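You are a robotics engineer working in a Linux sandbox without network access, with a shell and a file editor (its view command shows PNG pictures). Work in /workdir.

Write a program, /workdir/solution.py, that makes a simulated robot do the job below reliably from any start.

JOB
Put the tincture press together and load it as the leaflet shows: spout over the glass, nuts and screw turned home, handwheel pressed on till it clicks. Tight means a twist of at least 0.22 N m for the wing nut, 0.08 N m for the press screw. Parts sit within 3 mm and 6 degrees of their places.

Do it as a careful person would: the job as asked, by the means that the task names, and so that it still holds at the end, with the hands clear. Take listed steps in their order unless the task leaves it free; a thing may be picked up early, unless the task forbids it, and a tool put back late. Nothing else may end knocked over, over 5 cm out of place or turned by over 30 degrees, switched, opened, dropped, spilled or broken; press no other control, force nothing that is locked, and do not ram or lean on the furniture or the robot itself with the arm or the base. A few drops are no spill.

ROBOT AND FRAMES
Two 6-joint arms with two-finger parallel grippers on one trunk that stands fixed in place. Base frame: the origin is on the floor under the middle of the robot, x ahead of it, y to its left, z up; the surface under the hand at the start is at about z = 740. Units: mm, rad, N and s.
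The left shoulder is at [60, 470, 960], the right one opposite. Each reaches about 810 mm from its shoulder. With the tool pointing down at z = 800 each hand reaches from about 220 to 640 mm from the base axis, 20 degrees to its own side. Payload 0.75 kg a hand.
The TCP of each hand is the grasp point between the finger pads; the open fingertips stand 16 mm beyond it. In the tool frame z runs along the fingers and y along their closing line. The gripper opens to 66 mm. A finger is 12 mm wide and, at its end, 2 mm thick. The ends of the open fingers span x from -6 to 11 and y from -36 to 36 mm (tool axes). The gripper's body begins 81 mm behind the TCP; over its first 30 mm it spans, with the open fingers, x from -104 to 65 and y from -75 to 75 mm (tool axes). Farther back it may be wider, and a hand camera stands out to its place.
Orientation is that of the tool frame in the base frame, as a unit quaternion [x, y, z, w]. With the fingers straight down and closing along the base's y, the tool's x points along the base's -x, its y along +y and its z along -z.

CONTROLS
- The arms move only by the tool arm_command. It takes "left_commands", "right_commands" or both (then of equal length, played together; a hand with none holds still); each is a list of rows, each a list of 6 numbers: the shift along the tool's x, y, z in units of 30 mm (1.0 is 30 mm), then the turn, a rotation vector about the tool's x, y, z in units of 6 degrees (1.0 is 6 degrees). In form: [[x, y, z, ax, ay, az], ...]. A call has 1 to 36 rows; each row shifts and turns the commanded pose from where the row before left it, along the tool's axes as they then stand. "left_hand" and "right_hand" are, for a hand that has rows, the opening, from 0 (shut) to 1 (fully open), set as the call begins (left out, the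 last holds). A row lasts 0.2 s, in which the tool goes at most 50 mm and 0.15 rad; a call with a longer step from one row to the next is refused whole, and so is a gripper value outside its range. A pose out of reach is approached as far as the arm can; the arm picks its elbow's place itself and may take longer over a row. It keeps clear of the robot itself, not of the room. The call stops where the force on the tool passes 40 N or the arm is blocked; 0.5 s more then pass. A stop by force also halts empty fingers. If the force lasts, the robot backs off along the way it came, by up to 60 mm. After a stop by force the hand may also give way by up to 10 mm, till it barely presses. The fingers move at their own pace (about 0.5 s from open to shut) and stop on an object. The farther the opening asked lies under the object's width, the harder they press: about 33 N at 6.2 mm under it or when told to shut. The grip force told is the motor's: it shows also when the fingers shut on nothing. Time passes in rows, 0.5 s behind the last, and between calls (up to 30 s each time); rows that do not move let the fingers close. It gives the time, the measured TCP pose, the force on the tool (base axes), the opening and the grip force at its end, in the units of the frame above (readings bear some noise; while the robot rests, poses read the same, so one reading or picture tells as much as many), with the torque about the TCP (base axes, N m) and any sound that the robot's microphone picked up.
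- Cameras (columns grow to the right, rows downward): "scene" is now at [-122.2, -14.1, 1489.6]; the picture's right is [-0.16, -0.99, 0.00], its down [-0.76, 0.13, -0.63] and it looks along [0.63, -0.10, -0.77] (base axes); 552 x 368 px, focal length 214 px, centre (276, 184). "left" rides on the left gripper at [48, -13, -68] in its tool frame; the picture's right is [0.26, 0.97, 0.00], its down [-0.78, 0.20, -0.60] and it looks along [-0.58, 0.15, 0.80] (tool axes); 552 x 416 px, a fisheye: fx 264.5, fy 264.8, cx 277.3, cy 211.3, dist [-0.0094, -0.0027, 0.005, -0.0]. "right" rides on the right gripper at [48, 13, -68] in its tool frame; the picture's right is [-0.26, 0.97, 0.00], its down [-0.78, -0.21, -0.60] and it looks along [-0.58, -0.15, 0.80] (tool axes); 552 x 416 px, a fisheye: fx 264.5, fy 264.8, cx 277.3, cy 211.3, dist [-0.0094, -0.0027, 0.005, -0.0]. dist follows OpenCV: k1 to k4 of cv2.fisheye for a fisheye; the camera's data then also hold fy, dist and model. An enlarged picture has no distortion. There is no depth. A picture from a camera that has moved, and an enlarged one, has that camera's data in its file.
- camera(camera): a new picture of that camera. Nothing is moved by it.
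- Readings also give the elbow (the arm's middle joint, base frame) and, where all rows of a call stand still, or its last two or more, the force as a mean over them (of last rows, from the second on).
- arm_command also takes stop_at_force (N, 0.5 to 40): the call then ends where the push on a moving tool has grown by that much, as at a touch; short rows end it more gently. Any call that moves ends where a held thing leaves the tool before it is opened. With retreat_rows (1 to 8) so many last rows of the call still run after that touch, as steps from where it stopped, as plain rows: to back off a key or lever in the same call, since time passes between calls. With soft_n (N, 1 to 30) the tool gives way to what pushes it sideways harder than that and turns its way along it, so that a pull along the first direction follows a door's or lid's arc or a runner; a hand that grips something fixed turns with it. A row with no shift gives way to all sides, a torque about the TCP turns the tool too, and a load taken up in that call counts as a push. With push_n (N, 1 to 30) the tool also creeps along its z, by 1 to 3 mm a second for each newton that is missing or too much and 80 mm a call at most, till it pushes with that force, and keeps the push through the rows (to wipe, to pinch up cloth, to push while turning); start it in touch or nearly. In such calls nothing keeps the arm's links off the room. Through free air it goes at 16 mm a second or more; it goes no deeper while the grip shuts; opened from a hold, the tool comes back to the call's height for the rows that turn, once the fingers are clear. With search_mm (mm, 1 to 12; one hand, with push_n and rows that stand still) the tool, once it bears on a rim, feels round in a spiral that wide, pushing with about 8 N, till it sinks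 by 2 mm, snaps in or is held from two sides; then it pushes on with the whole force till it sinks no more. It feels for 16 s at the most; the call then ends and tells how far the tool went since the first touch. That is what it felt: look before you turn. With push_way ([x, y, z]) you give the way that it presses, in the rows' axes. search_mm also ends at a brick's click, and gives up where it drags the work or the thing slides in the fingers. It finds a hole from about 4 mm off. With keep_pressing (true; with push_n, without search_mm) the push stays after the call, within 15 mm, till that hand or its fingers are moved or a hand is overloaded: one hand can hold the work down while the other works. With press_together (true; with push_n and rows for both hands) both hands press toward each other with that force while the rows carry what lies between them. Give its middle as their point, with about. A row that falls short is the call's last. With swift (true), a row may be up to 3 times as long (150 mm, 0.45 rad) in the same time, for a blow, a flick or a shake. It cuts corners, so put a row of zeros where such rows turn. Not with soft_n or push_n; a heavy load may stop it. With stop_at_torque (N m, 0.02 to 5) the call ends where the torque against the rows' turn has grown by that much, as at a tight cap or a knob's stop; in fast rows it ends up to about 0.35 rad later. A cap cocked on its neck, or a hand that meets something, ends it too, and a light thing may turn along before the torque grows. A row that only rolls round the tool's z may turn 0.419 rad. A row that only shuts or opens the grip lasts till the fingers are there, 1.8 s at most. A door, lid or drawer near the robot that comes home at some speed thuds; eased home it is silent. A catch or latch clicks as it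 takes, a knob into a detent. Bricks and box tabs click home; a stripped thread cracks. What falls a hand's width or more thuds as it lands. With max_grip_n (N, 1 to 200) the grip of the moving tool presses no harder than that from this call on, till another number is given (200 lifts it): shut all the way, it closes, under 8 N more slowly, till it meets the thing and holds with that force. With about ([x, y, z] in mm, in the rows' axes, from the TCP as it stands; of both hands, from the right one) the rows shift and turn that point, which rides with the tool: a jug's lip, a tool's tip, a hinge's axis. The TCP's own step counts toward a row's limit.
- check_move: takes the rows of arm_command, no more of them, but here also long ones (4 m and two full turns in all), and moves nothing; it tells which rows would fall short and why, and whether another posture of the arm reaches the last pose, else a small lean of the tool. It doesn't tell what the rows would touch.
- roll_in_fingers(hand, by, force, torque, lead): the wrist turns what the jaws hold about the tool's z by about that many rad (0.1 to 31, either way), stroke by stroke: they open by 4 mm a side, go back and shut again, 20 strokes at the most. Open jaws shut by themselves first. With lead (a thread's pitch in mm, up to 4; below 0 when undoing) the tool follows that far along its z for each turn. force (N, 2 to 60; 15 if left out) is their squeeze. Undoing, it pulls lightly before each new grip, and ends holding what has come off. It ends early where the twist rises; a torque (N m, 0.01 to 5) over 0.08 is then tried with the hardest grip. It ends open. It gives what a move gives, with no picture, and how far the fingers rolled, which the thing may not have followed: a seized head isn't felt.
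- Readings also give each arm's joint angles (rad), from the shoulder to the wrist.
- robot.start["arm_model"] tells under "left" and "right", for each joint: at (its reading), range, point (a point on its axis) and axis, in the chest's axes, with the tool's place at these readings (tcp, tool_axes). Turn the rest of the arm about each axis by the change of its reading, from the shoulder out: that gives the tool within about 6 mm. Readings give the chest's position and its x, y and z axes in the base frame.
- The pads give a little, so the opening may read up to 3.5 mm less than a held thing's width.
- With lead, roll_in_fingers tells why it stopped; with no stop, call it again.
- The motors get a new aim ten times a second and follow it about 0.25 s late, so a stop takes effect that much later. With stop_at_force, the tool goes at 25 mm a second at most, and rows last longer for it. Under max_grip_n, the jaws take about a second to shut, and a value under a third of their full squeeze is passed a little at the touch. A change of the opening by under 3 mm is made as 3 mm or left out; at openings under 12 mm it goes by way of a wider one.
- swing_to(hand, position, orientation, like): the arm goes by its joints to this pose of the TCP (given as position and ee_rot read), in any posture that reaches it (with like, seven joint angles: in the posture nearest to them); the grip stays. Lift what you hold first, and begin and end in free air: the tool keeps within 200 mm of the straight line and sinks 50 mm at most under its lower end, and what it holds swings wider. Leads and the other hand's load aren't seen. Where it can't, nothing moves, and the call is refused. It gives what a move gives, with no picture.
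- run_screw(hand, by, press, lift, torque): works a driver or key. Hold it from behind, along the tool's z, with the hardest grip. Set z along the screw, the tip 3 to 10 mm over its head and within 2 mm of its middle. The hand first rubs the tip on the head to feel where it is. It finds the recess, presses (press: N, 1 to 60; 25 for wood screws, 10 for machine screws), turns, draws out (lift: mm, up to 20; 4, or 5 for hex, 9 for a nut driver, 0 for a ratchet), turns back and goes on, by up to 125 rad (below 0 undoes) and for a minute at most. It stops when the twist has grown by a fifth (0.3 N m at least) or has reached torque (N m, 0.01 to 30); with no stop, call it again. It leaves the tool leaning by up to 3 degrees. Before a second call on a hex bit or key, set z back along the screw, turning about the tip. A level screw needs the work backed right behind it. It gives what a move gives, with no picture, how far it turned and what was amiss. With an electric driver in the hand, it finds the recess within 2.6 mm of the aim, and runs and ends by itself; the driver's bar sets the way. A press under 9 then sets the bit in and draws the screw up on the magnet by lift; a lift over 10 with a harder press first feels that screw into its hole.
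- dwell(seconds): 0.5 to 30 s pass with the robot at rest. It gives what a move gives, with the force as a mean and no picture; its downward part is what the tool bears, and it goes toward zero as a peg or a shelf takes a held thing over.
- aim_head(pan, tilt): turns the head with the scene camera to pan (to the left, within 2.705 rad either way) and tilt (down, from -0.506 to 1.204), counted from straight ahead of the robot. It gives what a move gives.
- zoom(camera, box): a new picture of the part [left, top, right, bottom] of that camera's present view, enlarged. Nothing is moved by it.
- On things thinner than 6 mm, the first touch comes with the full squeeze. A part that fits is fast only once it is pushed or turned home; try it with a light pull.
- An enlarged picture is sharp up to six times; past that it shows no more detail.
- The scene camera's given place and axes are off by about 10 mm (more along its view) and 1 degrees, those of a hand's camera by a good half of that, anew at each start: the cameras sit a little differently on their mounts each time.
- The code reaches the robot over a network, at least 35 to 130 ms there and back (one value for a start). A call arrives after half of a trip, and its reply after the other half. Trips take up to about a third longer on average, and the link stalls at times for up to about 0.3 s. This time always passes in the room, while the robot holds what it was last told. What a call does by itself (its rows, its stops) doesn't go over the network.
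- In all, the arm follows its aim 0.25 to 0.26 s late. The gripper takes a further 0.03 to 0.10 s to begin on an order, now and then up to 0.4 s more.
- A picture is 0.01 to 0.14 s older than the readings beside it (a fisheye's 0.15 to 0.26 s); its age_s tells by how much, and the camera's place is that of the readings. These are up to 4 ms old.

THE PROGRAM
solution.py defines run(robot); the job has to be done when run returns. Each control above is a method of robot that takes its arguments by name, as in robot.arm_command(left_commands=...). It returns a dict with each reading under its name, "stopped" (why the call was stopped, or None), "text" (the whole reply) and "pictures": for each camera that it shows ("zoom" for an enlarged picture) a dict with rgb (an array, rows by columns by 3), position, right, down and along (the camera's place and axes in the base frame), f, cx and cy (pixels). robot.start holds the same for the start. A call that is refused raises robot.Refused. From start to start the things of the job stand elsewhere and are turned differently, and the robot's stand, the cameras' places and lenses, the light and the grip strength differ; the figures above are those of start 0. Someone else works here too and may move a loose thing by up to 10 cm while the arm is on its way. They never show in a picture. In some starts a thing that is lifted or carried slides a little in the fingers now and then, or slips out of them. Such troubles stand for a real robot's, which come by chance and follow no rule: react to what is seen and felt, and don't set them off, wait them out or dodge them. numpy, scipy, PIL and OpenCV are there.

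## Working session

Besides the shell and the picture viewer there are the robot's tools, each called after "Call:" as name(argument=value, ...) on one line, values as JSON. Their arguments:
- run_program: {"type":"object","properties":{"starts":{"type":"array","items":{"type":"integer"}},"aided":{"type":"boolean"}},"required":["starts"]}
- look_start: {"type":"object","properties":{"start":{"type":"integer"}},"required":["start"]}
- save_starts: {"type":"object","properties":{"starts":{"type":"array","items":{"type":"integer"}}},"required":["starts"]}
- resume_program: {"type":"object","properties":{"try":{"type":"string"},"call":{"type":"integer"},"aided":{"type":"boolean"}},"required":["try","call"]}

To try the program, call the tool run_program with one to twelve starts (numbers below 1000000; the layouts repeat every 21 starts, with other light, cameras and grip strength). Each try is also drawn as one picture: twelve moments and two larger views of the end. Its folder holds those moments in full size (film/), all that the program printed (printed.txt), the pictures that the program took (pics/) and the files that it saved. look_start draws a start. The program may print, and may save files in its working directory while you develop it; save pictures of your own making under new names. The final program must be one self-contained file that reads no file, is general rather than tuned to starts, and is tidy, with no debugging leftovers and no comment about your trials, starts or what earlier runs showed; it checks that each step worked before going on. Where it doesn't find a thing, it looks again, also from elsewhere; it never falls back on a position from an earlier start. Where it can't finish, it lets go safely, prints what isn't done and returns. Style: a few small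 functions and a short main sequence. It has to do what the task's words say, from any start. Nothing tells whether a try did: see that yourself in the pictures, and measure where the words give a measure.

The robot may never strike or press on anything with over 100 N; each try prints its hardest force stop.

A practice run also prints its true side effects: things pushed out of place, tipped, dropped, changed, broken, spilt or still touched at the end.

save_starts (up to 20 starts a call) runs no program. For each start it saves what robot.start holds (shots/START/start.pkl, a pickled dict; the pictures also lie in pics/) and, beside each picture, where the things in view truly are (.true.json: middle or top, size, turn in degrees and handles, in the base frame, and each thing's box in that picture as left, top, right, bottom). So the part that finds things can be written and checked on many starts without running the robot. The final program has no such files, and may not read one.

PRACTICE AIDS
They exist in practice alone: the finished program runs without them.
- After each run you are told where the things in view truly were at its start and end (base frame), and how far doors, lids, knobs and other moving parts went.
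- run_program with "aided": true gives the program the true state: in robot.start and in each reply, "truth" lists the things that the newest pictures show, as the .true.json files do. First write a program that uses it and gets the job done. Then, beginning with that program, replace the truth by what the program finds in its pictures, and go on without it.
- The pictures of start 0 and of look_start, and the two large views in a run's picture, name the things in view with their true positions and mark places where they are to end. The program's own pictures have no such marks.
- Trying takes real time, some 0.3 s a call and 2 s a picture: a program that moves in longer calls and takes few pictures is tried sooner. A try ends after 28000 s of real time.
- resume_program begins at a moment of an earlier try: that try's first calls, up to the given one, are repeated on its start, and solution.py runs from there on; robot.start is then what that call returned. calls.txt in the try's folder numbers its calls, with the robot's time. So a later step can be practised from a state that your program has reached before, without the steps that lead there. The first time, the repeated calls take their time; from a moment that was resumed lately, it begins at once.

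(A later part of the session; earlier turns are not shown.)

```bash
cd /workdir; ls; wc -l src/*; cat build.sh; cat src/1_geometry.py src/2_arm.py
```

```text
build.sh
dev
mont.py
nn.sh
pics
runs
shots
solution.py
src
start0
   85 src/1_geometry.py
  194 src/2_arm.py
   24 src/3_camera.py
  245 src/4_shapes.py
  154 src/5_vision.py
   87 src/6_room.py
   96 src/7_finding.py
  255 src/8_bench.py
  252 src/9_handling.py
  114 src/9r_clearing.py
  172 src/9s_base.py
  101 src/9t_threads.py
   79 src/9z_main.py
 1858 total
#!/bin/bash
# build.sh [dev files...] : joins the modules (and any development tail) into solution.py
cd /workdir; cat src/*.py > solution.py
if [ $# -gt 0 ]; then cat dev/harness.py >> solution.py; for f in "$@"; do cat dev/$f >> solution.py; done; fi
python3 -c "import solution" && wc -l solution.py
python3 dev/names.py
"""Assemble and load the tincture press with two camera-guided arms.

Lengths are in mm and angles in rad. Poses are 4 x 4 matrices, or stacks of them.
"""
from contextlib import suppress
from dataclasses import dataclass, field
from functools import lru_cache

import cv2
import numpy as np
from numpy.linalg import inv, norm
from scipy.ndimage import gaussian_filter1d
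from scipy.optimize import least_squares
from scipy.spatial import ConvexHull
from scipy.spatial.transform import Rotation

TABLE = 740.0
PI = np.pi
RANDOM = np.random.default_rng(0)


class Setback(Exception):
    """A step did not work; it may after another look."""


class OutOfReach(Setback):
    """No way was found to carry a part."""


# ---------------------------------------------------------------- geometry

def pose(x=0, y=0, z=0, yaw=0, pitch=0, roll=0):
    """A shift followed by turns about z, y and x. Arrays give a stack of poses."""
    v = np.stack(np.broadcast_arrays(x, y, z, yaw, pitch, roll), -1).astype(float)
    T = np.zeros(v.shape[:-1] + (4, 4))
    turns = Rotation.from_euler("ZYX", v.reshape(-1, 6)[:, 3:]).as_matrix()
    T[..., :3, :3] = turns.reshape(v.shape[:-1] + (3, 3))
    T[..., :3, 3], T[..., 3, 3] = v[..., :3], 1
    return T


def twist(v):
    """The pose of a shift and a rotation vector."""
    v = np.asarray(v, float)
    T = np.zeros(v.shape[:-1] + (4, 4))
    T[..., :3, :3] = Rotation.from_rotvec(v[..., 3:]).as_matrix()
    T[..., :3, 3], T[..., 3, 3] = v[..., :3], 1
    return T


def untwist(T):
    return np.concatenate([T[..., :3, 3], Rotation.from_matrix(T[..., :3, :3]).as_rotvec()], -1)


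def place(T, points):
    """Points of shape (n, 3), taken through one pose or a stack of them."""
    return points @ np.swapaxes(T[..., :3, :3], -1, -2) + T[..., None, :3, 3]


def unit(v):
    return v / norm(v)


def mesh(*axes):
    """Every combination of the values, as one flat array for each axis."""
    return [a.ravel() for a in np.meshgrid(*axes, indexing="ij")]


def around(n):
    return np.arange(n) * 2 * PI / n


def heading(T):
    return np.arctan2(T[..., 1, 0], T[..., 0, 0])


def lean(T):
    return np.arccos(np.clip(T[..., 2, 2], -1, 1))


def apart(A, B):
    """How far two poses differ: their height counts half and their turn at a lever of 40 mm."""
    return norm(np.r_[(A - B)[:3, 3] * [1, 1, 0.5], untwist(inv(A) @ B)[3:] * 40])


# ---------------------------------------------------------------- arms

UPPER_ARM, CROOK, FOREARM, HAND, FINGERTIP, WIDEST = 305.86, 0.196, 300.0, 199.75, 16.0, 66.0
LOWEST_JOINTS = np.array([-2.2, -1.5, 0.5, -1.4, 0.4, -2.95])
HIGHEST_JOINTS = np.array([2.2, 1.21, 2.95, 1.4, 2.12, 2.95])


class Arm:
    """One arm with its camera. Joints and poses are true ones: the readings plus the calibration."""

    def __init__(self, robot, name):
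        self.robot, self.name, self.side = robot, name, 1 if name == "right" else -1
        self.shoulder = np.array([60, -470 * self.side, 960.0])
        self.offsets, self.mount_error = np.zeros(6), np.zeros(6)
        self.sag, self.heard_snap, self.stalls, self.misses = np.zeros(6), False, 0, []
        self.take(robot.start)
        self.restart()
        self.lens = Lens(robot.start["pictures"][name])
        self.mount = inv(self.forward(self.read)) @ self.lens.given

    def take(self, reply):
        self.read = np.array(reply[self.name + "_joint angles"])[[0, 1, 3, 4, 5, 6]]
        self.gap = reply[self.name + "_finger_gap"]
        self.force = np.array(reply[self.name + "_force"])
        self.torque = -np.array(reply[self.name + "_torque"]) @ self.forward(self.read)[:3, 2]
        self.heard_snap |= "snap" in reply["text"]
        self.stopped = reply.get("stopped") or ("out of reach" if "out of reach" in reply["text"] else None)
        self.reply = reply

    @property
    def joints(self):
        return self.read + self.offsets

    @property
    def tool(self):
        return self.forward(self.joints)

    @property
    def camera(self):
        """The camera's pose in the tool's frame."""
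        return twist(self.mount_error) @ self.mount

    def elbow(self, q):
        return (pose(*self.shoulder, self.side * q[..., 0], q[..., 1] + CROOK)
                @ pose(z=UPPER_ARM, pitch=q[..., 2] - CROOK))

    def forward(self, q):
        return (self.elbow(q) @ pose(z=FOREARM, yaw=self.side * q[..., 3], pitch=q[..., 4])
                @ pose(z=HAND, yaw=self.side * q[..., 5]))

    def inverse(self, T):
        wrist = T[..., :3, 3] - HAND * T[..., :3, 2] - self.shoulder
        far, waist = norm(wrist, axis=-1), np.arctan2(wrist[..., 1], wrist[..., 0])
        bend = np.arccos(np.clip((far**2 - UPPER_ARM**2 - FOREARM**2) / (2 * UPPER_ARM * FOREARM), -1, 0.962))
        upper = np.arccos(wrist[..., 2] / far) - np.arctan2(FOREARM * np.sin(bend), UPPER_ARM + FOREARM * np.cos(bend))
        M = np.swapaxes(pose(yaw=waist, pitch=upper + bend), -1, -2) @ T
        return np.stack([self.side * waist, upper - CROOK, bend + CROOK,
                         self.side * np.arctan2(M[..., 1, 2], M[..., 0, 2]), lean(M),
                         self.side * np.arctan2(M[..., 2, 1], -M[..., 2, 0])], -1)

    def allows(self, q, spare=0.0):
        """Whether the joints are in their ranges and the elbow does not stick out at the robot's side."""
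        read = q - self.offsets
        reach = UPPER_ARM * np.sin(q[..., 1] + CROOK) + FOREARM * np.sin(q[..., 1] + q[..., 2])
        return np.all((read > LOWEST_JOINTS + spare) & (read < HIGHEST_JOINTS - spare), -1) & (reach > 240 * np.sin(q[..., 0]))

    def misgivings(self, tools):
        """A cost for poses like those in which something went wrong before."""
        return sum((20 * np.exp(-(norm((tools - T)[..., :3, 3], axis=-1) / 120) ** 2
                                - (norm((tools - T)[..., :3, :3], axis=(-1, -2)) / 0.6) ** 2) for T in self.misses), 0)

    def lag(self, q, way):
        """How far the readings rest from the aim after the joints came along the given way (+1 or -1)."""
        play = np.array([5.5, 4 + 11 * np.sin(max(q[1] + CROOK, 0)), 9, 4, 4, 4]) / 1000
        return self.sag + [0, 0.003 + play[1], 0.012, 0, 0, 0] - play * way

    def restart(self):
        """Go on from where the arm is, after a move that ended on its own terms."""
        self.plan, self.way = self.read, np.zeros(6)
        self.aim = self.read - self.lag(self.read, 0)

    def learn(self, share):
        """Take in where the soft joints came to rest. What sag cannot explain is an error in the aim as reckoned."""
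        sag = self.sag + share * np.clip(self.read - self.plan, -0.03, 0.03)
        self.sag = np.clip(sag, -0.008, 0.008)
        self.aim = self.aim + sag - self.sag

    @property
    def planned(self):
        return self.forward(self.plan + self.offsets)

    def rows(self, path, step=15, turn=0.13, reversal=0.002):
        """Rows of [shift, turn] that lead gently through the joint angles and take up the joints' play."""
        path, aims = np.vstack([self.plan, path - self.offsets]), [self.aim]
        for here, there in zip(path, path[1:]):
            self.way = np.clip(self.way + (there - here) / reversal, -1, 1)
            aims += [here - self.lag(here, self.way), there - self.lag(there, self.way)]
        aims = resample(np.array(aims), np.arange(len(aims)), np.linspace(0, len(aims) - 1, 8 * len(aims) - 7))
        moves = steps(self.forward(aims))
        cost = np.r_[0, np.cumsum(np.maximum(norm(moves[:, :3], axis=1) / step, norm(moves[:, 3:], axis=1) / turn))]
        ramp = np.arange(int(cost[-1] * 1.05) + 3)
        pace = np.minimum(np.minimum(ramp + 1, ramp[::-1] + 0.5), 2)
        aims = resample(aims, cost, np.r_[0, np.cumsum(pace)] / pace.sum() * cost[-1])
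        self.plan, self.aim = path[-1], aims[-1]
        poses = self.forward(aims)
        poses[:, :3, 3] = poses[:, :3, 3].round(1)      # as the controller rounds each row
        return np.vstack([steps(poses), np.zeros(6)])

    def roll(self, angle, pace=0.4):
        """Rows that turn the last joint alone; clockwise, looking along the fingers, is positive."""
        count = int(abs(angle) / pace) + 1
        self.plan, self.aim = (q + [0, 0, 0, 0, 0, self.side * angle] for q in (self.plan, self.aim))
        return np.vstack([np.tile([0, 0, 0, 0, 0, angle / count], (count, 1)), np.zeros(6)])

    def send(self, rows, opening=None, **options):
        """Play the rows; whether they ran to their end."""
        scaled = (rows / np.repeat([30, np.radians(6)], 3)).tolist()
        if opening is not None:
            options[self.name + "_hand"] = float(np.clip(opening / WIDEST, 0, 1))
        for first in range(0, len(scaled), 36):
            try:
                self.take(self.robot.arm_command(**{self.name + "_commands": scaled[first:first + 36]}, **options))
            except self.robot.Refused as refusal:
                self.restart()
                raise Setback(f"a move of the {self.name} arm was refused: {refusal}") from None
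            if self.stopped or "push_n" in options:
                self.restart()
                return not self.stopped
        return True

    def fly(self, rows):
        """Play rows that are meant to meet nothing."""
        if not self.send(rows):
            raise Setback(f"the {self.name} arm was stopped: {self.stopped}")

    def glide(self, goal, step=15):
        """Go along a straight line, into touch if need be."""
        here = self.planned
        move = untwist(inv(here) @ goal)
        count = int(max(norm(move[:3]) / 15, norm(move[3:]) / 0.15)) + 1
        path = self.inverse(here @ twist(np.outer(np.arange(1, count + 1) / count, move)))
        return self.send(self.rows(self.within_limits(path, self.plan), step, reversal=0.005))

    def within_limits(self, path, first):
        path = np.unwrap(np.vstack([first, path]), axis=0)[1:]
        return np.clip(path, LOWEST_JOINTS + self.offsets, HIGHEST_JOINTS + self.offsets)

    def settle(self, goal, within=1.0):
        """Come down to a pose in free air, each joint from one side, until the readings agree with it."""
        end, above = self.inverse(np.array([goal, pose(z=7) @ goal]))
        if not self.allows(end, -0.02) or abs(end - self.joints).max() > 1:
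            raise Setback(f"the {self.name} arm is at the end of its reach")
        run_up = np.where(above > end, 1, -1) * np.clip(abs(above - end), 0.004, 0.06)
        for share in (0.8, 0.5, 0.3, 0):
            self.fly(np.vstack([self.rows(end + run_up), self.rows(end)]))
            if apart(self.tool, goal) < within:
                break
            self.learn(share)

    def push(self, force, **options):
        """Press straight down with a force in N."""
        self.send(np.zeros((5, 6)), push_n=force, push_way=(-self.tool[2, :3]).tolist(), **options)

    def grip(self, opening, force=200):
        return self.send(np.zeros((3, 6)), opening, max_grip_n=force)

    def clear(self, lens, X, gap):
        """Which points of the camera's frame are in a picture and not behind a finger."""
        seen = lens.shows(lens.project(X)) & (X[:, 2] > 0.55 * norm(X, axis=1))
        for side, finger in zip((-1, 1), FINGERS):
            to_finger = pose(y=-side * gap / 2) @ self.camera
            seen &= ~finger.hides(place(to_finger, X), to_finger[:3, 3], 1.0)
        return seen

    def look(self, shape=None, T=None):
        """A picture from the hand's camera, enlarged on a shape at T if that is small enough."""
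        X = place(inv(self.tool @ self.camera) @ T, shape.cloud) if shape else np.zeros((0, 3))
        pixels = self.lens.project(X[self.clear(self.lens, X, self.gap)])
        half = max(np.ptp(pixels, axis=0).max() / 2 + 28, 50) if len(pixels) else np.inf
        if half > 150:
            return View(self, self.robot.camera(camera=self.name)["pictures"][self.name])
        middle = np.clip((pixels.min(0) + pixels.max(0)) / 2, half, self.lens.size - half)
        box = np.r_[middle - half, middle + half].tolist()
        return View(self, self.robot.zoom(camera=self.name, box=box)["pictures"]["zoom"])


def steps(poses):
    return untwist(inv(poses[:-1]) @ poses[1:])


def resample(path, marks, wanted):
    return np.stack([np.interp(wanted, marks, column) for column in path.T], -1)
```

```bash
cd /workdir; cat src/3_camera.py src/4_shapes.py
```

```text
# ---------------------------------------------------------------- cameras

class Lens:
    """The projection of one picture, fisheye or not, and the camera's pose as the robot gives it."""

    def __init__(self, picture):
        self.focal = np.array([picture["f"], picture.get("fy", picture["f"])])
        self.centre = np.array([picture["cx"], picture["cy"]]) - 0.5
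        self.size = np.array(picture["rgb"].shape[1::-1])
        self.bulge = picture["dist"] if picture.get("model") == "fisheye" else None
        axes = Rotation.from_matrix(np.transpose([picture[k] for k in ("right", "down", "along")]))
        self.given = twist(np.r_[picture["position"], axes.as_rotvec()])

    def project(self, X):
        if self.bulge is None:
            return self.centre + self.focal * X[..., :2] / np.maximum(X[..., 2:], 1e-3)
        off = np.hypot(X[..., :1], X[..., 1:2]) + 1e-9
        angle = np.minimum(np.arctan2(off, X[..., 2:]), 1.6)
        return self.centre + self.focal * X[..., :2] * angle * np.polyval([*self.bulge[::-1], 1], angle**2) / off

    def shows(self, pixels, margin=3):
        return np.all((pixels >= margin) & (pixels < self.size - 1 - margin), -1)


# ---------------------------------------------------------------- shapes

def circle(r, z, x=0, y=0, n=48):
    return np.c_[x + r * np.cos(around(n)), y + r * np.sin(around(n)), np.full(n, z)]


def rectangle(x0, x1, y0, y1, z):
    return np.array([(x0, y0, z), (x1, y0, z), (x1, y1, z), (x0, y1, z)], float)


def prism(outline, other_z):
    return np.vstack([outline, outline * [1, 1, 0] + [0, 0, other_z]])


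def cylinder(r, z0, z1, x=0, y=0):
    return prism(circle(r, z0, x, y, 20), z1)


def upright(r, z0, z1):
    return r, (0, 0, z0), (0, 0, z1)


def edge(corners, closed=True, far_side=False):
    """Rows of point, direction and a flag for edges that only show where they face away from the eye."""
    corners = np.array(corners, float)
    corners = np.vstack([corners, corners[:1]]) if closed else corners
    marks = np.r_[0, np.cumsum(norm(np.diff(corners, axis=0), axis=1))]
    count = int(2.6 * np.sqrt(marks[-1])) + 1
    wanted = (np.arange(count) + 0.5) / count * marks[-1]
    points = resample(corners, marks, wanted)
    along = resample(corners, marks, wanted + 0.01) - points
    return np.c_[points, along / norm(along, axis=1)[:, None], np.full(count, far_side)]


class Solid:
    """A convex body, with a convex hollow if it has one."""

    def __init__(self, corners, hollow=None):
        self.corners, self.hollow = np.array(corners, float), None if hollow is None else Solid(hollow)
        self.faces = np.unique(ConvexHull(self.corners).equations.round(4), axis=0)

    def span(self, points, eye, grow):
        """The stretch of each line from a point (0) to the eye (1) that lies inside."""
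        room = grow - self.faces[:, 3] - points @ self.faces[:, :3].T
        rate = (eye - points) @ self.faces[:, :3].T + 1e-9
        return (np.where(rate < 0, room / rate, 0).max(1).clip(0, None),
                np.where(rate > 0, room / rate, 1).min(1).clip(None, 1))

    def hides(self, points, eye, grow=-0.4):
        enter, leave = self.span(points, eye, grow)
        if self.hollow is None:
            return enter < leave
        first, last = self.hollow.span(points, eye, -grow)
        return (enter < leave) & ((first > enter) | (last < leave))


def tube(outer, inner, z0, z1, y=0):
    return Solid(cylinder(outer, z0, z1, 0, y), cylinder(inner + 0.2, z0 - 1, z1 + 1, 0, y))


@dataclass(eq=False)
class Grasp:
    tool: np.ndarray    # the tool's pose in the part's frame
    width: float
    opening: float
    firm: bool = True   # fit to mount the part with, not just to shift it on the table
    squeeze: float = 200


def grasps(y, z, yaws, floor, width, opening, tilts=(0, 0.2, 0.4, 0.6, 0.8), frame=np.eye(4), **kind):
    """Grasps at a point y from the axis, turned round the axis and tilted, with the fingertips above a floor."""
    yaw, tilt = mesh(yaws, np.unique(np.r_[tilts, np.negative(tilts)]))
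    depth = np.minimum((z - floor - 6 * abs(np.sin(tilt))) / np.cos(tilt), 12)
    tools = frame @ pose(z=z, yaw=yaw) @ pose(y=y, pitch=PI + tilt) @ pose(x=-3.5, z=depth - FINGERTIP)
    return [Grasp(tool, width, opening, **kind) for tool in tools]


@dataclass(eq=False)
class Shape:
    """What a part looks like and how it is held. Its origin is the middle of its underside."""
    name: str
    colour: str
    face: float                                     # the height over the table at which that colour shows
    solids: list
    edges: list
    rounds: list = field(default_factory=list)      # the radius and the two ends of each cylinder
    grasps: list = field(default_factory=list)
    turns: int = 0                                  # its symmetry about z; 0 for a round part
    spin: float = 0                                 # how far it may have turned about z unnoticed
    rests: tuple = (np.eye(4),)                     # the poses that it can lie in
    leans: tuple = ()                               # others that it can be let go in
    support: float = 0.55                           # the share of its edges that a good picture shows

    def __post_init__(self):
        self.edges = np.vstack(self.edges)
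        self.corners = np.vstack([solid.corners for solid in self.solids])
        self.cloud = np.vstack([self.corners, self.edges[:, :3]])
        self.height = self.corners[:, 2].max()
        self.radius = norm(self.corners[:, :2], axis=1).max()

    def middle(self, T):
        """The upright frame at the middle of the shape at T."""
        return pose(*place(T, np.array([[0, 0, self.height / 2]]))[0], heading(T))

    def yaws(self, step):
        """The turns about z that look different."""
        return np.arange(0, 2 * PI / self.turns - 1e-6, step) if self.turns else np.zeros(1)

    def outline(self, eye):
        """The points and directions of the edges that an eye in the shape's frame sees."""
        rows = [self.edges]
        for r, *ends in self.rounds:
            axis = unit(np.subtract(*ends))
            side = np.cross(axis, eye - ends[0])
            share = min(r / norm(side), 1)
            for sign in (-1, 1):
                rows.append(edge(ends + r * (sign * np.sqrt(1 - share**2) * unit(side)
                                             + share * unit(np.cross(side, axis))), False))
        rows = np.vstack(rows)
        faces_eye = np.sum((eye - rows[:, :3]) * np.cross(rows[:, 3:6], [0, 0, 1]), 1) > 0
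        rows = rows[~(faces_eye & (rows[:, 6] > 0))]
        rows = rows[~self.hides(rows[:, :3], eye)]
        return rows[:, :3], rows[:, 3:6]

    def hides(self, points, eye, grow=-0.4):
        return np.any([solid.hides(points, eye, grow) for solid in self.solids], 0) & (self.colour != "clear")


def rim_edges(outer, inner, z0, z1, y):
    return [edge(circle(outer, z0, 0, y)), edge(circle(outer, z1, 0, y), far_side=True),
            edge(circle(inner, z0, 0, y)), edge(circle(inner, z1, 0, y)[::-1], far_side=True)]


AXIS_Y, GLASS_Y, POSTS = 26.8, -57.6, (-75, 75)
BLOCK = rectangle(-93.8, 93.8, -30, 83.4, 53.9)
WING = np.array([(8.5, 0, 2.1), (12, 0, 4.2), (20, 0, 12), (20, 0, 21), (14, 0, 22), (7, 0, 11)])
WINGS = [WING * [side, 1, 1] for side in (-1, 1)]
LYING, TIPPED = (pose(z=8.5 * np.cos(dip), roll=PI / 2 + dip) @ pose(z=-11) for dip in (0, 0.55))
ROLLED = LYING @ pose(yaw=[0, -0.31, 0.31])     # a lying nut rolls on its hub until a wing meets the table
SPOKE = np.array([(11, -6, 19), (23, -8, 19), (29, -4.5, 19), (29, 4.5, 19), (23, 8, 19), (11, 6, 19)], float)
SPOKES = place(pose(yaw=around(4)), SPOKE)
HEXAGON = place(pose(yaw=PI / 6), circle(12.7, 102, n=6))
ANY_WAY = around(24)

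BASE = Shape(
    "base", "blue", 54, turns=1, support=0.45,
    solids=[Solid(prism(BLOCK, 6)), Solid(prism(rectangle(-100, 100, -86, 86, 6), 0))]
    + [Solid(cylinder(r, 55, top, x, AXIS_Y)) for x in POSTS for r, top in ((7, 175), (4, 209))]
    + [tube(55.3, 50.5, 55, 59, y=AXIS_Y), tube(25.5, 21.7, 7, 10.5, y=GLASS_Y)],
    edges=[edge(BLOCK), edge(BLOCK * [1, 1, 0] + [0, 0, 8.5]), edge(rectangle(-100, 100, -86, 86, 6))]
    + [edge([corner, corner * [1, 1, 0] + [0, 0, 8]], False) for corner in BLOCK]
    + rim_edges(55.3, 50.5, 55.5, 59.3, AXIS_Y) + rim_edges(25.5, 21.8, 7.4, 10.8, GLASS_Y)
    + [edge(circle(r, z, x, AXIS_Y)) for x in POSTS for r, z in ((7, 55), (7, 175), (3, 209))],
    rounds=[(r, (x, AXIS_Y, z0), (x, AXIS_Y, z1)) for x in POSTS for r, z0, z1 in ((7, 55, 175), (4, 175, 207))],
    grasps=[grasp for x in POSTS for grasp in grasps(0, 135, ANY_WAY, 60, 14, 60, (0.5, 0.65, 0.8), frame=pose(x, AXIS_Y))])
GLASS = Shape(
    "glass", "clear", 26,
    solids=[Solid(cylinder(21, 0, 44))],
    edges=[edge(circle(r, z)) for r, z in ((21, 44), (17.7, 44), (21, 0.5))]
    + [edge(circle(21, z)[::-1], far_side=True) for z in (38.4, 40.6)], rounds=[upright(21, 2, 42)],
    grasps=grasps(0, 33, ANY_WAY, 23, 42, 62))
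PAN = Shape(
    "pan", "bright", 10, turns=1, spin=0.08,
    solids=[Solid(cylinder(50, 0, 3)), tube(50, 46.2, 3, 18), Solid(cylinder(3.7, 3, 13)),
            Solid(place(pose(0, -50, 8.8, roll=PI / 2), cylinder(2.7, 0, 36)))],
    edges=[edge(circle(50, 18)), edge(circle(46.2, 18)), edge(circle(2.6, 13)),
           edge(place(pose(0, -45.9, 8.8, roll=PI / 2), circle(2.5, 0)))],
    rounds=[(2.7, (0, -52, 8.8), (0, -79, 8.8))],
    grasps=grasps(48, 13, ANY_WAY[np.cos(ANY_WAY) > -0.85], 6.5, 4, 24)
    + grasps(-48, 13, ANY_WAY[np.cos(ANY_WAY) < 0.85], 6.5, 4, 24))
DISC = Shape(
    "disc", "bright", 10,
    solids=[tube(29, 4.2, 0, 10)],
    edges=[edge(circle(29, 8.8)), edge(circle(29, 0)), edge(circle(4.4, 10))],
    grasps=grasps(0, 7, ANY_WAY, 2, 58, 66))
SLEEVE = Shape(
    "sleeve", "bright", 65,
    solids=[tube(33, 29.5, 0, 65)],
    edges=[edge(circle(33, 65)), edge(circle(29.5, 63.8))], rounds=[upright(33, 2, 63)],
    grasps=[grasp for y in (-31.3, 31.3) for grasp in grasps(y, 57, ANY_WAY, 45, 3.5, 22, (0, 0.25, 0.5))])
BUNDLE = Shape(
    "bundle", "herb", 36, support=0.45,
    solids=[Solid(cylinder(26, 0, 40))],
    edges=[edge(circle(24.5, 40))], rounds=[upright(26.5, 8, 32)],
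    grasps=grasps(0, 32, ANY_WAY, 24, 53, 66, squeeze=5))
PLATE = Shape(
    "plate", "dark", 10,
    solids=[Solid(cylinder(29, 0, 7.7)), Solid(cylinder(12, 7, 34))],
    edges=[edge(circle(29, 7.7)), edge(circle(29, 0.3)), edge(circle(12, 34)), edge(circle(9, 34))],
    rounds=[upright(12, 8, 33)],
    grasps=grasps(0, 27, ANY_WAY, 17, 24, 46))
BAR = Shape(
    "crossbar", "green", 16, turns=2, spin=0.05,
    solids=[Solid(prism(rectangle(-92, 92, -15, 15, 16), 0)), Solid(cylinder(12, 16, 22))],
    edges=[edge(rectangle(-92, 92, -15, 15, 16)), edge(rectangle(-92, 92, -15, 15, 0)),
           edge(circle(12, 22)), edge(circle(7.3, 22)), edge(circle(12, 16))]
    + [edge(circle(r, z, x)) for x in POSTS for r, z in ((5.5, 16), (4.5, 15))],
    grasps=grasps(0, 10, around(2), 3, 30, 54))
FRAME = Shape(
    "base with crossbar", "blue", 54, support=0.45, rounds=BASE.rounds,
    solids=BASE.solids + [Solid(solid.corners + [0, AXIS_Y, 175]) for solid in BAR.solids],
    edges=[BASE.edges[abs(BASE.edges[:, 2] - 57.5) > 2.2], BAR.edges + [0, AXIS_Y, 175, 0, 0, 0, 0]])
NUT = Shape(
    "wing nut", "bright", 9, turns=2, spin=0.18, support=0.45, rests=(np.eye(4), LYING, TIPPED),
    leans=(*ROLLED[1:], *(pose(z=8.5 * abs(np.sin(roll)), roll=roll) for roll in (-0.55, -0.4, -0.2, 0.2, 0.4, 0.55))),
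    solids=[Solid(cylinder(8.5, 0, 11))] + [Solid(np.vstack([w + [0, 1.75, 0], w - [0, 1.75, 0]])) for w in WINGS],
    edges=[edge(circle(r, z)) for r in (8.5, 5.1) for z in (0, 11.1)]
    + [edge(w[k:k + 2] + [0, y, 0], False) for w in WINGS for y in (-1.75, 1.75) for k in range(5)],
    rounds=[upright(8.45, 0, 11)],
    grasps=grasps(0, 16, around(2) + PI / 2, 7, 40, 56, (0, 0.2, 0.4, 0.6))
    + grasps(0, 7, around(2), 1.5, 17, 40, (0, 0.4, 0.7), firm=False)
    + grasps(0, 8.5, around(2), 2, 13, 36, (0, 0.3, 0.55, 0.8), inv(LYING) @ pose(y=5.5), firm=False)
    + [grasp for rest in (*ROLLED, TIPPED) for grasp in grasps(
        0, 8.5, around(2) + PI / 2, 0, 40, 54, (0.2, 0.45, 0.65, 0.85), inv(rest) @ pose(y=-5), firm=False, squeeze=6)])
SCREW = Shape(
    "press screw", "bright", 110, turns=2, spin=0.2,
    solids=[Solid(prism(HEXAGON, 86)), Solid(prism(rectangle(-4, 4, -4, 4, 110), 102)),
            Solid(cylinder(5.8, 42, 86)), Solid(cylinder(4.5, 0, 42))],
    edges=[edge(HEXAGON), edge(HEXAGON - [0, 0, 16]), edge(rectangle(-4, 4, -4, 4, 109)),
           edge(rectangle(-4, 4, -4, 4, 102))]
    + [edge([corner, corner - [0, 0, 16]], False) for corner in HEXAGON],
    rounds=[upright(5.8, 43, 85), upright(4.5, 2, 41)],
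    grasps=grasps(0, 96, around(6) + PI / 2, 87, 22, 44))
WHEEL = Shape(
    "handwheel", "red", 18, turns=4, spin=0.12,
    solids=[Solid(cylinder(11, 0, 20))] + [Solid(prism(spoke, 9)) for spoke in SPOKES],
    edges=[edge(circle(10, 20)), edge(circle(11, 0))]
    + [edge(spoke - [0, 0, 1], False, True) for spoke in SPOKES] + [edge(spoke - [0, 0, 10], False) for spoke in SPOKES],
    grasps=grasps(0, 14, around(4), 7, 58, 66))
HOLDER = Shape(
    "holder", "pine", 40, turns=4, spin=0.08,
    solids=[Solid(prism(rectangle(-30, 30, -30, 30, 40), 0))],
    edges=[edge(rectangle(-30, 30, -30, 30, 40)), edge(rectangle(-30, 30, -30, 30, 0))]
    + [edge([corner, corner - [0, 0, 40]], False) for corner in rectangle(-30, 30, -30, 30, 40)])

FINGER = np.array([(x, y, z) for z, xs, ys in ((15.7, (-0.7, 9.5), (0, 1.5)), (-41, (-22, 26), (4, 22)),
                                               (-48, (-26, 30), (4, 28)), (-71, (-20, 24), (5, 29)))
                   for x in xs for y in ys], float)
FINGERS = [Solid(FINGER * [1, side, 1]) for side in (-1, 1)]
FINGER_LINE = np.array([(-12.7, 2.7, -18.3), (-0.7, 0, 15.7), (9.5, 0, 15.4), (9.5, 1.2, 15.4), (19.1, 12, -23.3)])
OPEN_FINGERS = Shape(
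    "fingers", "dark", 0, solids=[Solid(cylinder(1, 0, 1))],
    edges=[edge((FINGER_LINE[k:k + 2] + [0, WIDEST / 2, 0]) * [1, side, 1], False) for k in (0, 1, 3) for side in (-1, 1)])
```

```bash
cd /workdir; cat src/5_vision.py src/6_room.py
```

```text
# ---------------------------------------------------------------- seeing

class View(Lens):
    """One picture from a hand camera."""

    def __init__(self, arm, picture):
        super().__init__(picture)
        self.arm, self.read, self.gap = arm, arm.read, arm.gap
        self.in_tool = inv(arm.forward(self.read)) @ self.given
        self.pixels = picture["rgb"]

    @property
    def rgb(self):
        return np.float32(self.pixels) / 255

    def pose_for(self, offsets, mount_error):
        return self.arm.forward(self.read + offsets) @ twist(mount_error) @ self.in_tool

    @property
    def pose(self):
        return self.pose_for(self.arm.offsets, self.arm.mount_error)

    @property
    def tool(self):
        return self.pose @ inv(self.arm.camera)

    def outline(self, shape, T, others=()):
        """Visible edge points of a shape at T, in its own frame, with their pixels and normals."""
        to_camera = inv(self.pose) @ T
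        eye = inv(to_camera)[:3, 3]
        points, along = shape.outline(eye)
        seen = self.arm.clear(self, place(to_camera, points), self.gap) | (shape is OPEN_FINGERS)
        for other, at in others:
            to_other = inv(at) @ T
            seen &= ~other.hides(place(to_other, points), place(to_other, eye[None])[0], 0.2)
        points, along = points[seen], along[seen]
        pixels = self.project(place(to_camera, points))
        run = self.project(place(to_camera, points + 0.1 * along)) - pixels
        return points, pixels, run[:, ::-1] * [1, -1] / (norm(run, axis=1)[:, None] + 1e-9)

    def scale(self, T):
        return self.focal[0] / norm(T[:3, 3] - self.pose[:3, 3])

    @lru_cache(3)
    def smooth(self, size):
        return cv2.GaussianBlur(np.sqrt(self.rgb + 0.01), (0, 0), 0.7 * size)

    @lru_cache(1)
    def edge_strengths(self):
        """For eight directions, how strong an edge lies at each pixel."""
        dx, dy = (cv2.Scharr(self.smooth(1), cv2.CV_32F, *d) / 32 for d in ((1, 0), (0, 1)))
        xx, xy, yy = (np.einsum("ijk,ijk->ij", a, b) for a, b in ((dx, dx), (dx, dy), (dy, dy)))
        strength = 255 * np.clip(np.sqrt(xx + yy) * 20 - 0.2, 0, 1)
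        return [np.uint8(strength * ((c * c * xx + 2 * c * s * xy + s * s * yy) / (xx + yy + 1e-9)) ** 4)
                for c, s in np.float32(circle(1, 0, n=16)[:8, :2])]

    @lru_cache(6)
    def edge_maps(self, spread):
        """The same within `spread` pixels."""
        near = (cv2.dilate(strength, np.ones((spread | 1, spread | 1))) for strength in self.edge_strengths())
        return np.array([np.pad(cv2.GaussianBlur(image, (0, 0), spread / 2)[1:-1, 1:-1], 1) for image in near])

    def edge_merit(self, shape, T, moves, blur, others):
        """For each of the poses T @ moves, how much of the shape's outline the picture shows."""
        points, _, normals = (a[::2] for a in self.outline(shape, T, others))
        maps = self.edge_maps(2 ** int(np.log2(np.clip(blur * self.scale(T), 1, 32)) + 0.5))
        pixels = self.project(place(inv(self.pose) @ T @ moves, points))
        u, v = np.moveaxis(np.clip(pixels + 0.5, 0, self.size - 1).astype(int), -1, 0)
        direction = np.round(np.arctan2(normals[:, 1], normals[:, 0]) * 8 / PI).astype(int) % 8
        return maps[direction, v, u].sum(1, dtype=float)

    def nearest_edges(self, pixels, normals, window):
        """The distance along each normal to the likeliest edge within the window, and whether there is one."""
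        size = 2 ** int(np.log2(max(window / 3, 1)))
        offs = np.arange(-window - size, window + size + 0.01, size / 2)
        across = normals[:, None, ::-1] * [1, -1]
        line = pixels[:, None] + offs[:, None] * normals[:, None]
        colours = sum(sample(self.smooth(size), line + k * size * across) for k in (-1.5, 0, 1.5)) / 3
        slope = norm(gaussian_filter1d(colours, 1.0, axis=1, order=1, mode="nearest"), axis=2) * 1.15
        before, peak, after = slope[:, :-2], slope[:, 1:-1], slope[:, 2:]
        merit = ((peak >= before) & (peak > after)) * np.minimum(peak, 0.06) * np.exp(-1.4 * (offs[1:-1] / window) ** 2)
        best = np.arange(len(pixels)), merit.argmax(1)
        shift = (before[best] - after[best]) / (before[best] - 2 * peak[best] + after[best] - 1e-9)
        return offs[1:-1][best[1]] + size / 4 * np.clip(shift, -1, 1), (merit[best] > 0) & (peak[best] > 0.011)


def sample(image, pixels):
    return cv2.remap(image, pixels.astype(np.float32), None, cv2.INTER_LINEAR, borderMode=cv2.BORDER_REPLICATE)


def search(view, shape, T, modes, others):
    """The mix of the modes (rows of small moves) that best lays the shape on the picture's edges."""
    trials = np.vstack([np.zeros(len(modes)), RANDOM.normal(size=(4000, len(modes)))])
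    for blur in np.geomspace(max(abs(modes[:3, :3]).max() / 2.5, 1), 0.6, 7):
        moves = twist(trials @ modes)
        merit = view.edge_merit(shape, T @ moves[0], inv(moves[0]) @ moves, blur, others)
        best = trials[np.argsort(-merit * np.exp(-0.005 * np.sum(trials**2, 1)))[:30]]
        scatter = RANDOM.multivariate_normal(np.zeros(len(modes)), 0.3 * np.cov(best.T), 1200)
        trials = np.vstack([best, np.tile(best, (40, 1)) + scatter])
    return best[0]


def refine(view, shape, T, modes, mix, others, windows):
    """Draw the outline onto the nearest edges, within ever smaller windows."""
    for window in windows:
        points, pixels, normals = view.outline(shape, T @ twist(mix @ modes), others)
        if len(points) < 8:
            return T, 0.0
        reach = max(window * view.scale(T), 2)
        offs, found = view.nearest_edges(pixels, normals, reach)
        moved = view.project(place(inv(view.pose) @ T @ twist((mix + 1e-3 * np.eye(len(mix))) @ modes), points))
        rates = np.sum((moved - pixels) * normals, -1) / 1e-3
        weights = found / (1 + (offs / (0.4 * reach)) ** 2) ** 2 / (0.7 * reach) ** 2
        mix = mix + np.linalg.solve(np.eye(len(mix)) + rates * weights @ rates.T, rates @ (weights * offs) - mix)
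    return T @ twist(mix @ modes), np.sum(found & (abs(offs) < 0.5 * reach)) / max(len(points), 25)


def fit(view, shape, T, doubt, others=(), axes=None, windows=(2, 1.5, 1, 0.6, 0.6)):
    """The pose of a shape that is expected within `doubt` of T, along and about the axes of a frame.

    Gives the pose and the share of the visible edges that were found there.
    """
    axes = inv(T) @ (shape.middle(T) if axes is None else axes)
    modes = np.vstack([untwist(axes @ twist(1e-3 * np.diag(doubt)) @ inv(axes)) / 1e-3, [0, 0, 0, 0, 0, shape.spin]])
    mixes = np.zeros(len(modes)), search(view, shape, T, modes, others)
    return max((refine(view, shape, T, modes, mix, others, windows) for mix in mixes), key=lambda found: found[1])


def calibrate(arms, sightings, bases):
    """Find the joint offsets, camera mounts and base poses that explain where the cameras saw the base.

    A sighting is a view, the base's pose in its camera's frame and that pose's number in `bases`.
    """
    def misses(x):
        frames = pose(x[24::3], x[25::3], TABLE, x[26::3]) @ pose(0, AXIS_Y, 100)
        out = []
        for arm, values in zip(arms, x[:24].reshape(2, 12)):
            out.append(values / np.repeat([0.015, 0.04, 6, 0.006], 3))
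            out.append((twist(values[6:]) @ arm.mount @ arm.fingers_seen)[:3, 3] / 0.3)
            own = [(v.read, v.in_tool @ seen @ pose(0, AXIS_Y, 100), n) for v, seen, n in sightings if v.arm is arm]
            if own:
                read, seen, number = map(np.array, zip(*own))
                found = arm.forward(read + values[:6]) @ twist(values[6:]) @ seen
                out.append((untwist(inv(frames[number]) @ found) / np.repeat([0.7, 0.0025], 3)).ravel())
        return np.concatenate(out)

    start = np.concatenate([np.r_[arm.offsets, arm.mount_error] for arm in arms]
                           + [(*T[:2, 3], heading(T)) for T in bases])
    x = least_squares(misses, start, loss="soft_l1", f_scale=2, x_scale="jac", ftol=1e-5).x
    for arm, values in zip(arms, x[:24].reshape(2, 12)):
        arm.offsets, arm.mount_error = values[:6], values[6:]
    bases[:] = pose(x[24::3], x[25::3], TABLE, x[26::3])


# ---------------------------------------------------------------- room to move

CELL, MAP_CORNER, MAP_SIZE = 2.0, np.array([-60, -840]), np.array([420, 840])
MAP_X, MAP_Y = np.indices(MAP_SIZE) * CELL + MAP_CORNER[:, None, None]
MARGINS = np.array([0, 2, 4, 6, 10, 14, 20, 30])
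CROWDING = np.array([np.inf, np.inf, 30, 16, 9, 5, 2.5, 1, 0])      # the cost of keeping just so many margins


def cells(points):
    index = np.clip((points[..., :2] - MAP_CORNER) / CELL + 0.5, 0, MAP_SIZE - 1).astype(np.int32)
    return index[..., 0], index[..., 1]


def footprint(points):
    hull = cv2.convexHull(np.ascontiguousarray(np.transpose(cells(points)[::-1])))
    return cv2.fillConvexPoly(np.zeros(MAP_SIZE, np.uint8), hull, 1) > 0


def covered(solid, T):
    cover = footprint(place(T, solid.corners))
    return cover & ~footprint(place(T, solid.hollow.corners)) if solid.hollow and lean(T) < 0.3 else cover


def widen(image, radius):
    size = 2 * int(radius / CELL) + 1
    return cv2.dilate(image, cv2.getStructuringElement(cv2.MORPH_ELLIPSE, (size, size)))


def depth_inside(mask):
    return cv2.distanceTransform(np.uint8(mask), cv2.DIST_L2, 5) * CELL


def lattice(xs, ys, zs, spacing=11):
    """Points all over the two z faces of a box."""
    return np.transpose(mesh(*(np.linspace(a, b, int((b - a) / spacing) + 2) for a, b in (xs, ys)), zs))


FINGER_POINTS = np.vstack([lattice((-2 - 0.35 * back, 10 + 0.3 * back), (0, 2 + 0.33 * back), [FINGERTIP - back])
                           for back in (0, 8, 18, 30, 44, 60)])
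HAND_POINTS = np.vstack([lattice((-38, 30), (-77, 77), (-75, -102)), lattice((42, 66), (-28, 28), (-73, -95)),
                         lattice((-116, -45), (-25, 25), (-100, -142)), lattice((-35, 35), (-35, 35), (-150, -220), 24)])
FOREARM_POINTS = np.vstack([circle(42, z, n=8) for z in range(60, 320, 25)])


class Terrain:
    """The heights of what stands on the table, and of what may stand beyond the stretch that the parts lie on."""

    def __init__(self, things, beyond):
        from_shoulder = np.hypot(MAP_X - 60, abs(MAP_Y) - 470)
        height = TABLE + np.select([from_shoulder < 75, from_shoulder < 115, MAP_X < 180], [270, 110, 95], -4)
        height = height.astype(np.float32)
        for shape, T in things:
            for solid in shape.solids:
                cover = covered(solid, T)
                height[cover] = np.maximum(height[cover], place(T, solid.corners)[:, 2].max())
        self.levels = np.stack([widen(height, margin) for margin in MARGINS], -1).astype(np.int16)
        self.unknown = TABLE + np.select([beyond < 70, abs(MAP_Y) > 630, MAP_X > 260], [-8, 900, 275], -8)
        self.free = depth_inside((beyond < 20) & (height < TABLE))

    def crowding(self, arm, q, opening, load=np.zeros((0, 3)), drop=0):
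        """For each set of joint angles, a cost that grows as the arm and its load come near to things."""
        costs, opening = [np.zeros(0)], np.broadcast_to(opening, len(q))
        for first in range(0, len(q), 300):
            some = slice(first, first + 300)
            tools, fingers = arm.forward(q[some]), FINGER_POINTS + opening[some, None, None] * [0, 0.5, 0]
            body = np.hstack([place(tools, HAND_POINTS), place(arm.elbow(q[some]), FOREARM_POINTS)]) - [0, 0, 6]
            points = np.hstack([body, place(tools, fingers), place(tools, fingers * [1, -1, 1]), place(tools, load)])
            spots, z = cells(points), points[..., 2] - drop
            kept = np.all(z[..., None] > self.levels[spots] - 0.5, 1).sum(1)
            costs.append(CROWDING[kept] + 0.3 * np.sum(z < self.unknown[spots], 1))
        return np.concatenate(costs)

    def route(self, arm, goal, load=np.zeros((0, 3))):
        """Joint angles that lift the tool, swing it over what is in the way and lower it onto the goal."""
        ends, best = (arm.planned, goal), (np.inf, None)
        for level in np.arange(max(T[2, 3] for T in ends), TABLE + 480, 20):
            up, down = (arm.inverse(pose(z=np.linspace(0, level - T[2, 3], 12)) @ T) for T in ends)
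            up, down = arm.within_limits(up, arm.plan), arm.within_limits(down, down[0])
            across = np.linspace(up[-1], down[-1], int(abs(up[-1] - down[-1]).max() / 0.04) + 2)
            cost = (min(self.crowding(arm, across, arm.gap, load, 18).max(), 200) + 0.06 * (level - TABLE)
                    + 0.3 * min(self.crowding(arm, np.vstack([up[2:], down[2:]]), arm.gap, load).max(), 200))
            if cost < best[0]:
                best = cost, np.vstack([up, across, down[::-1]])
            if best[0] < 0.06 * (level + 20 - TABLE):
                break
        return best[1]
```

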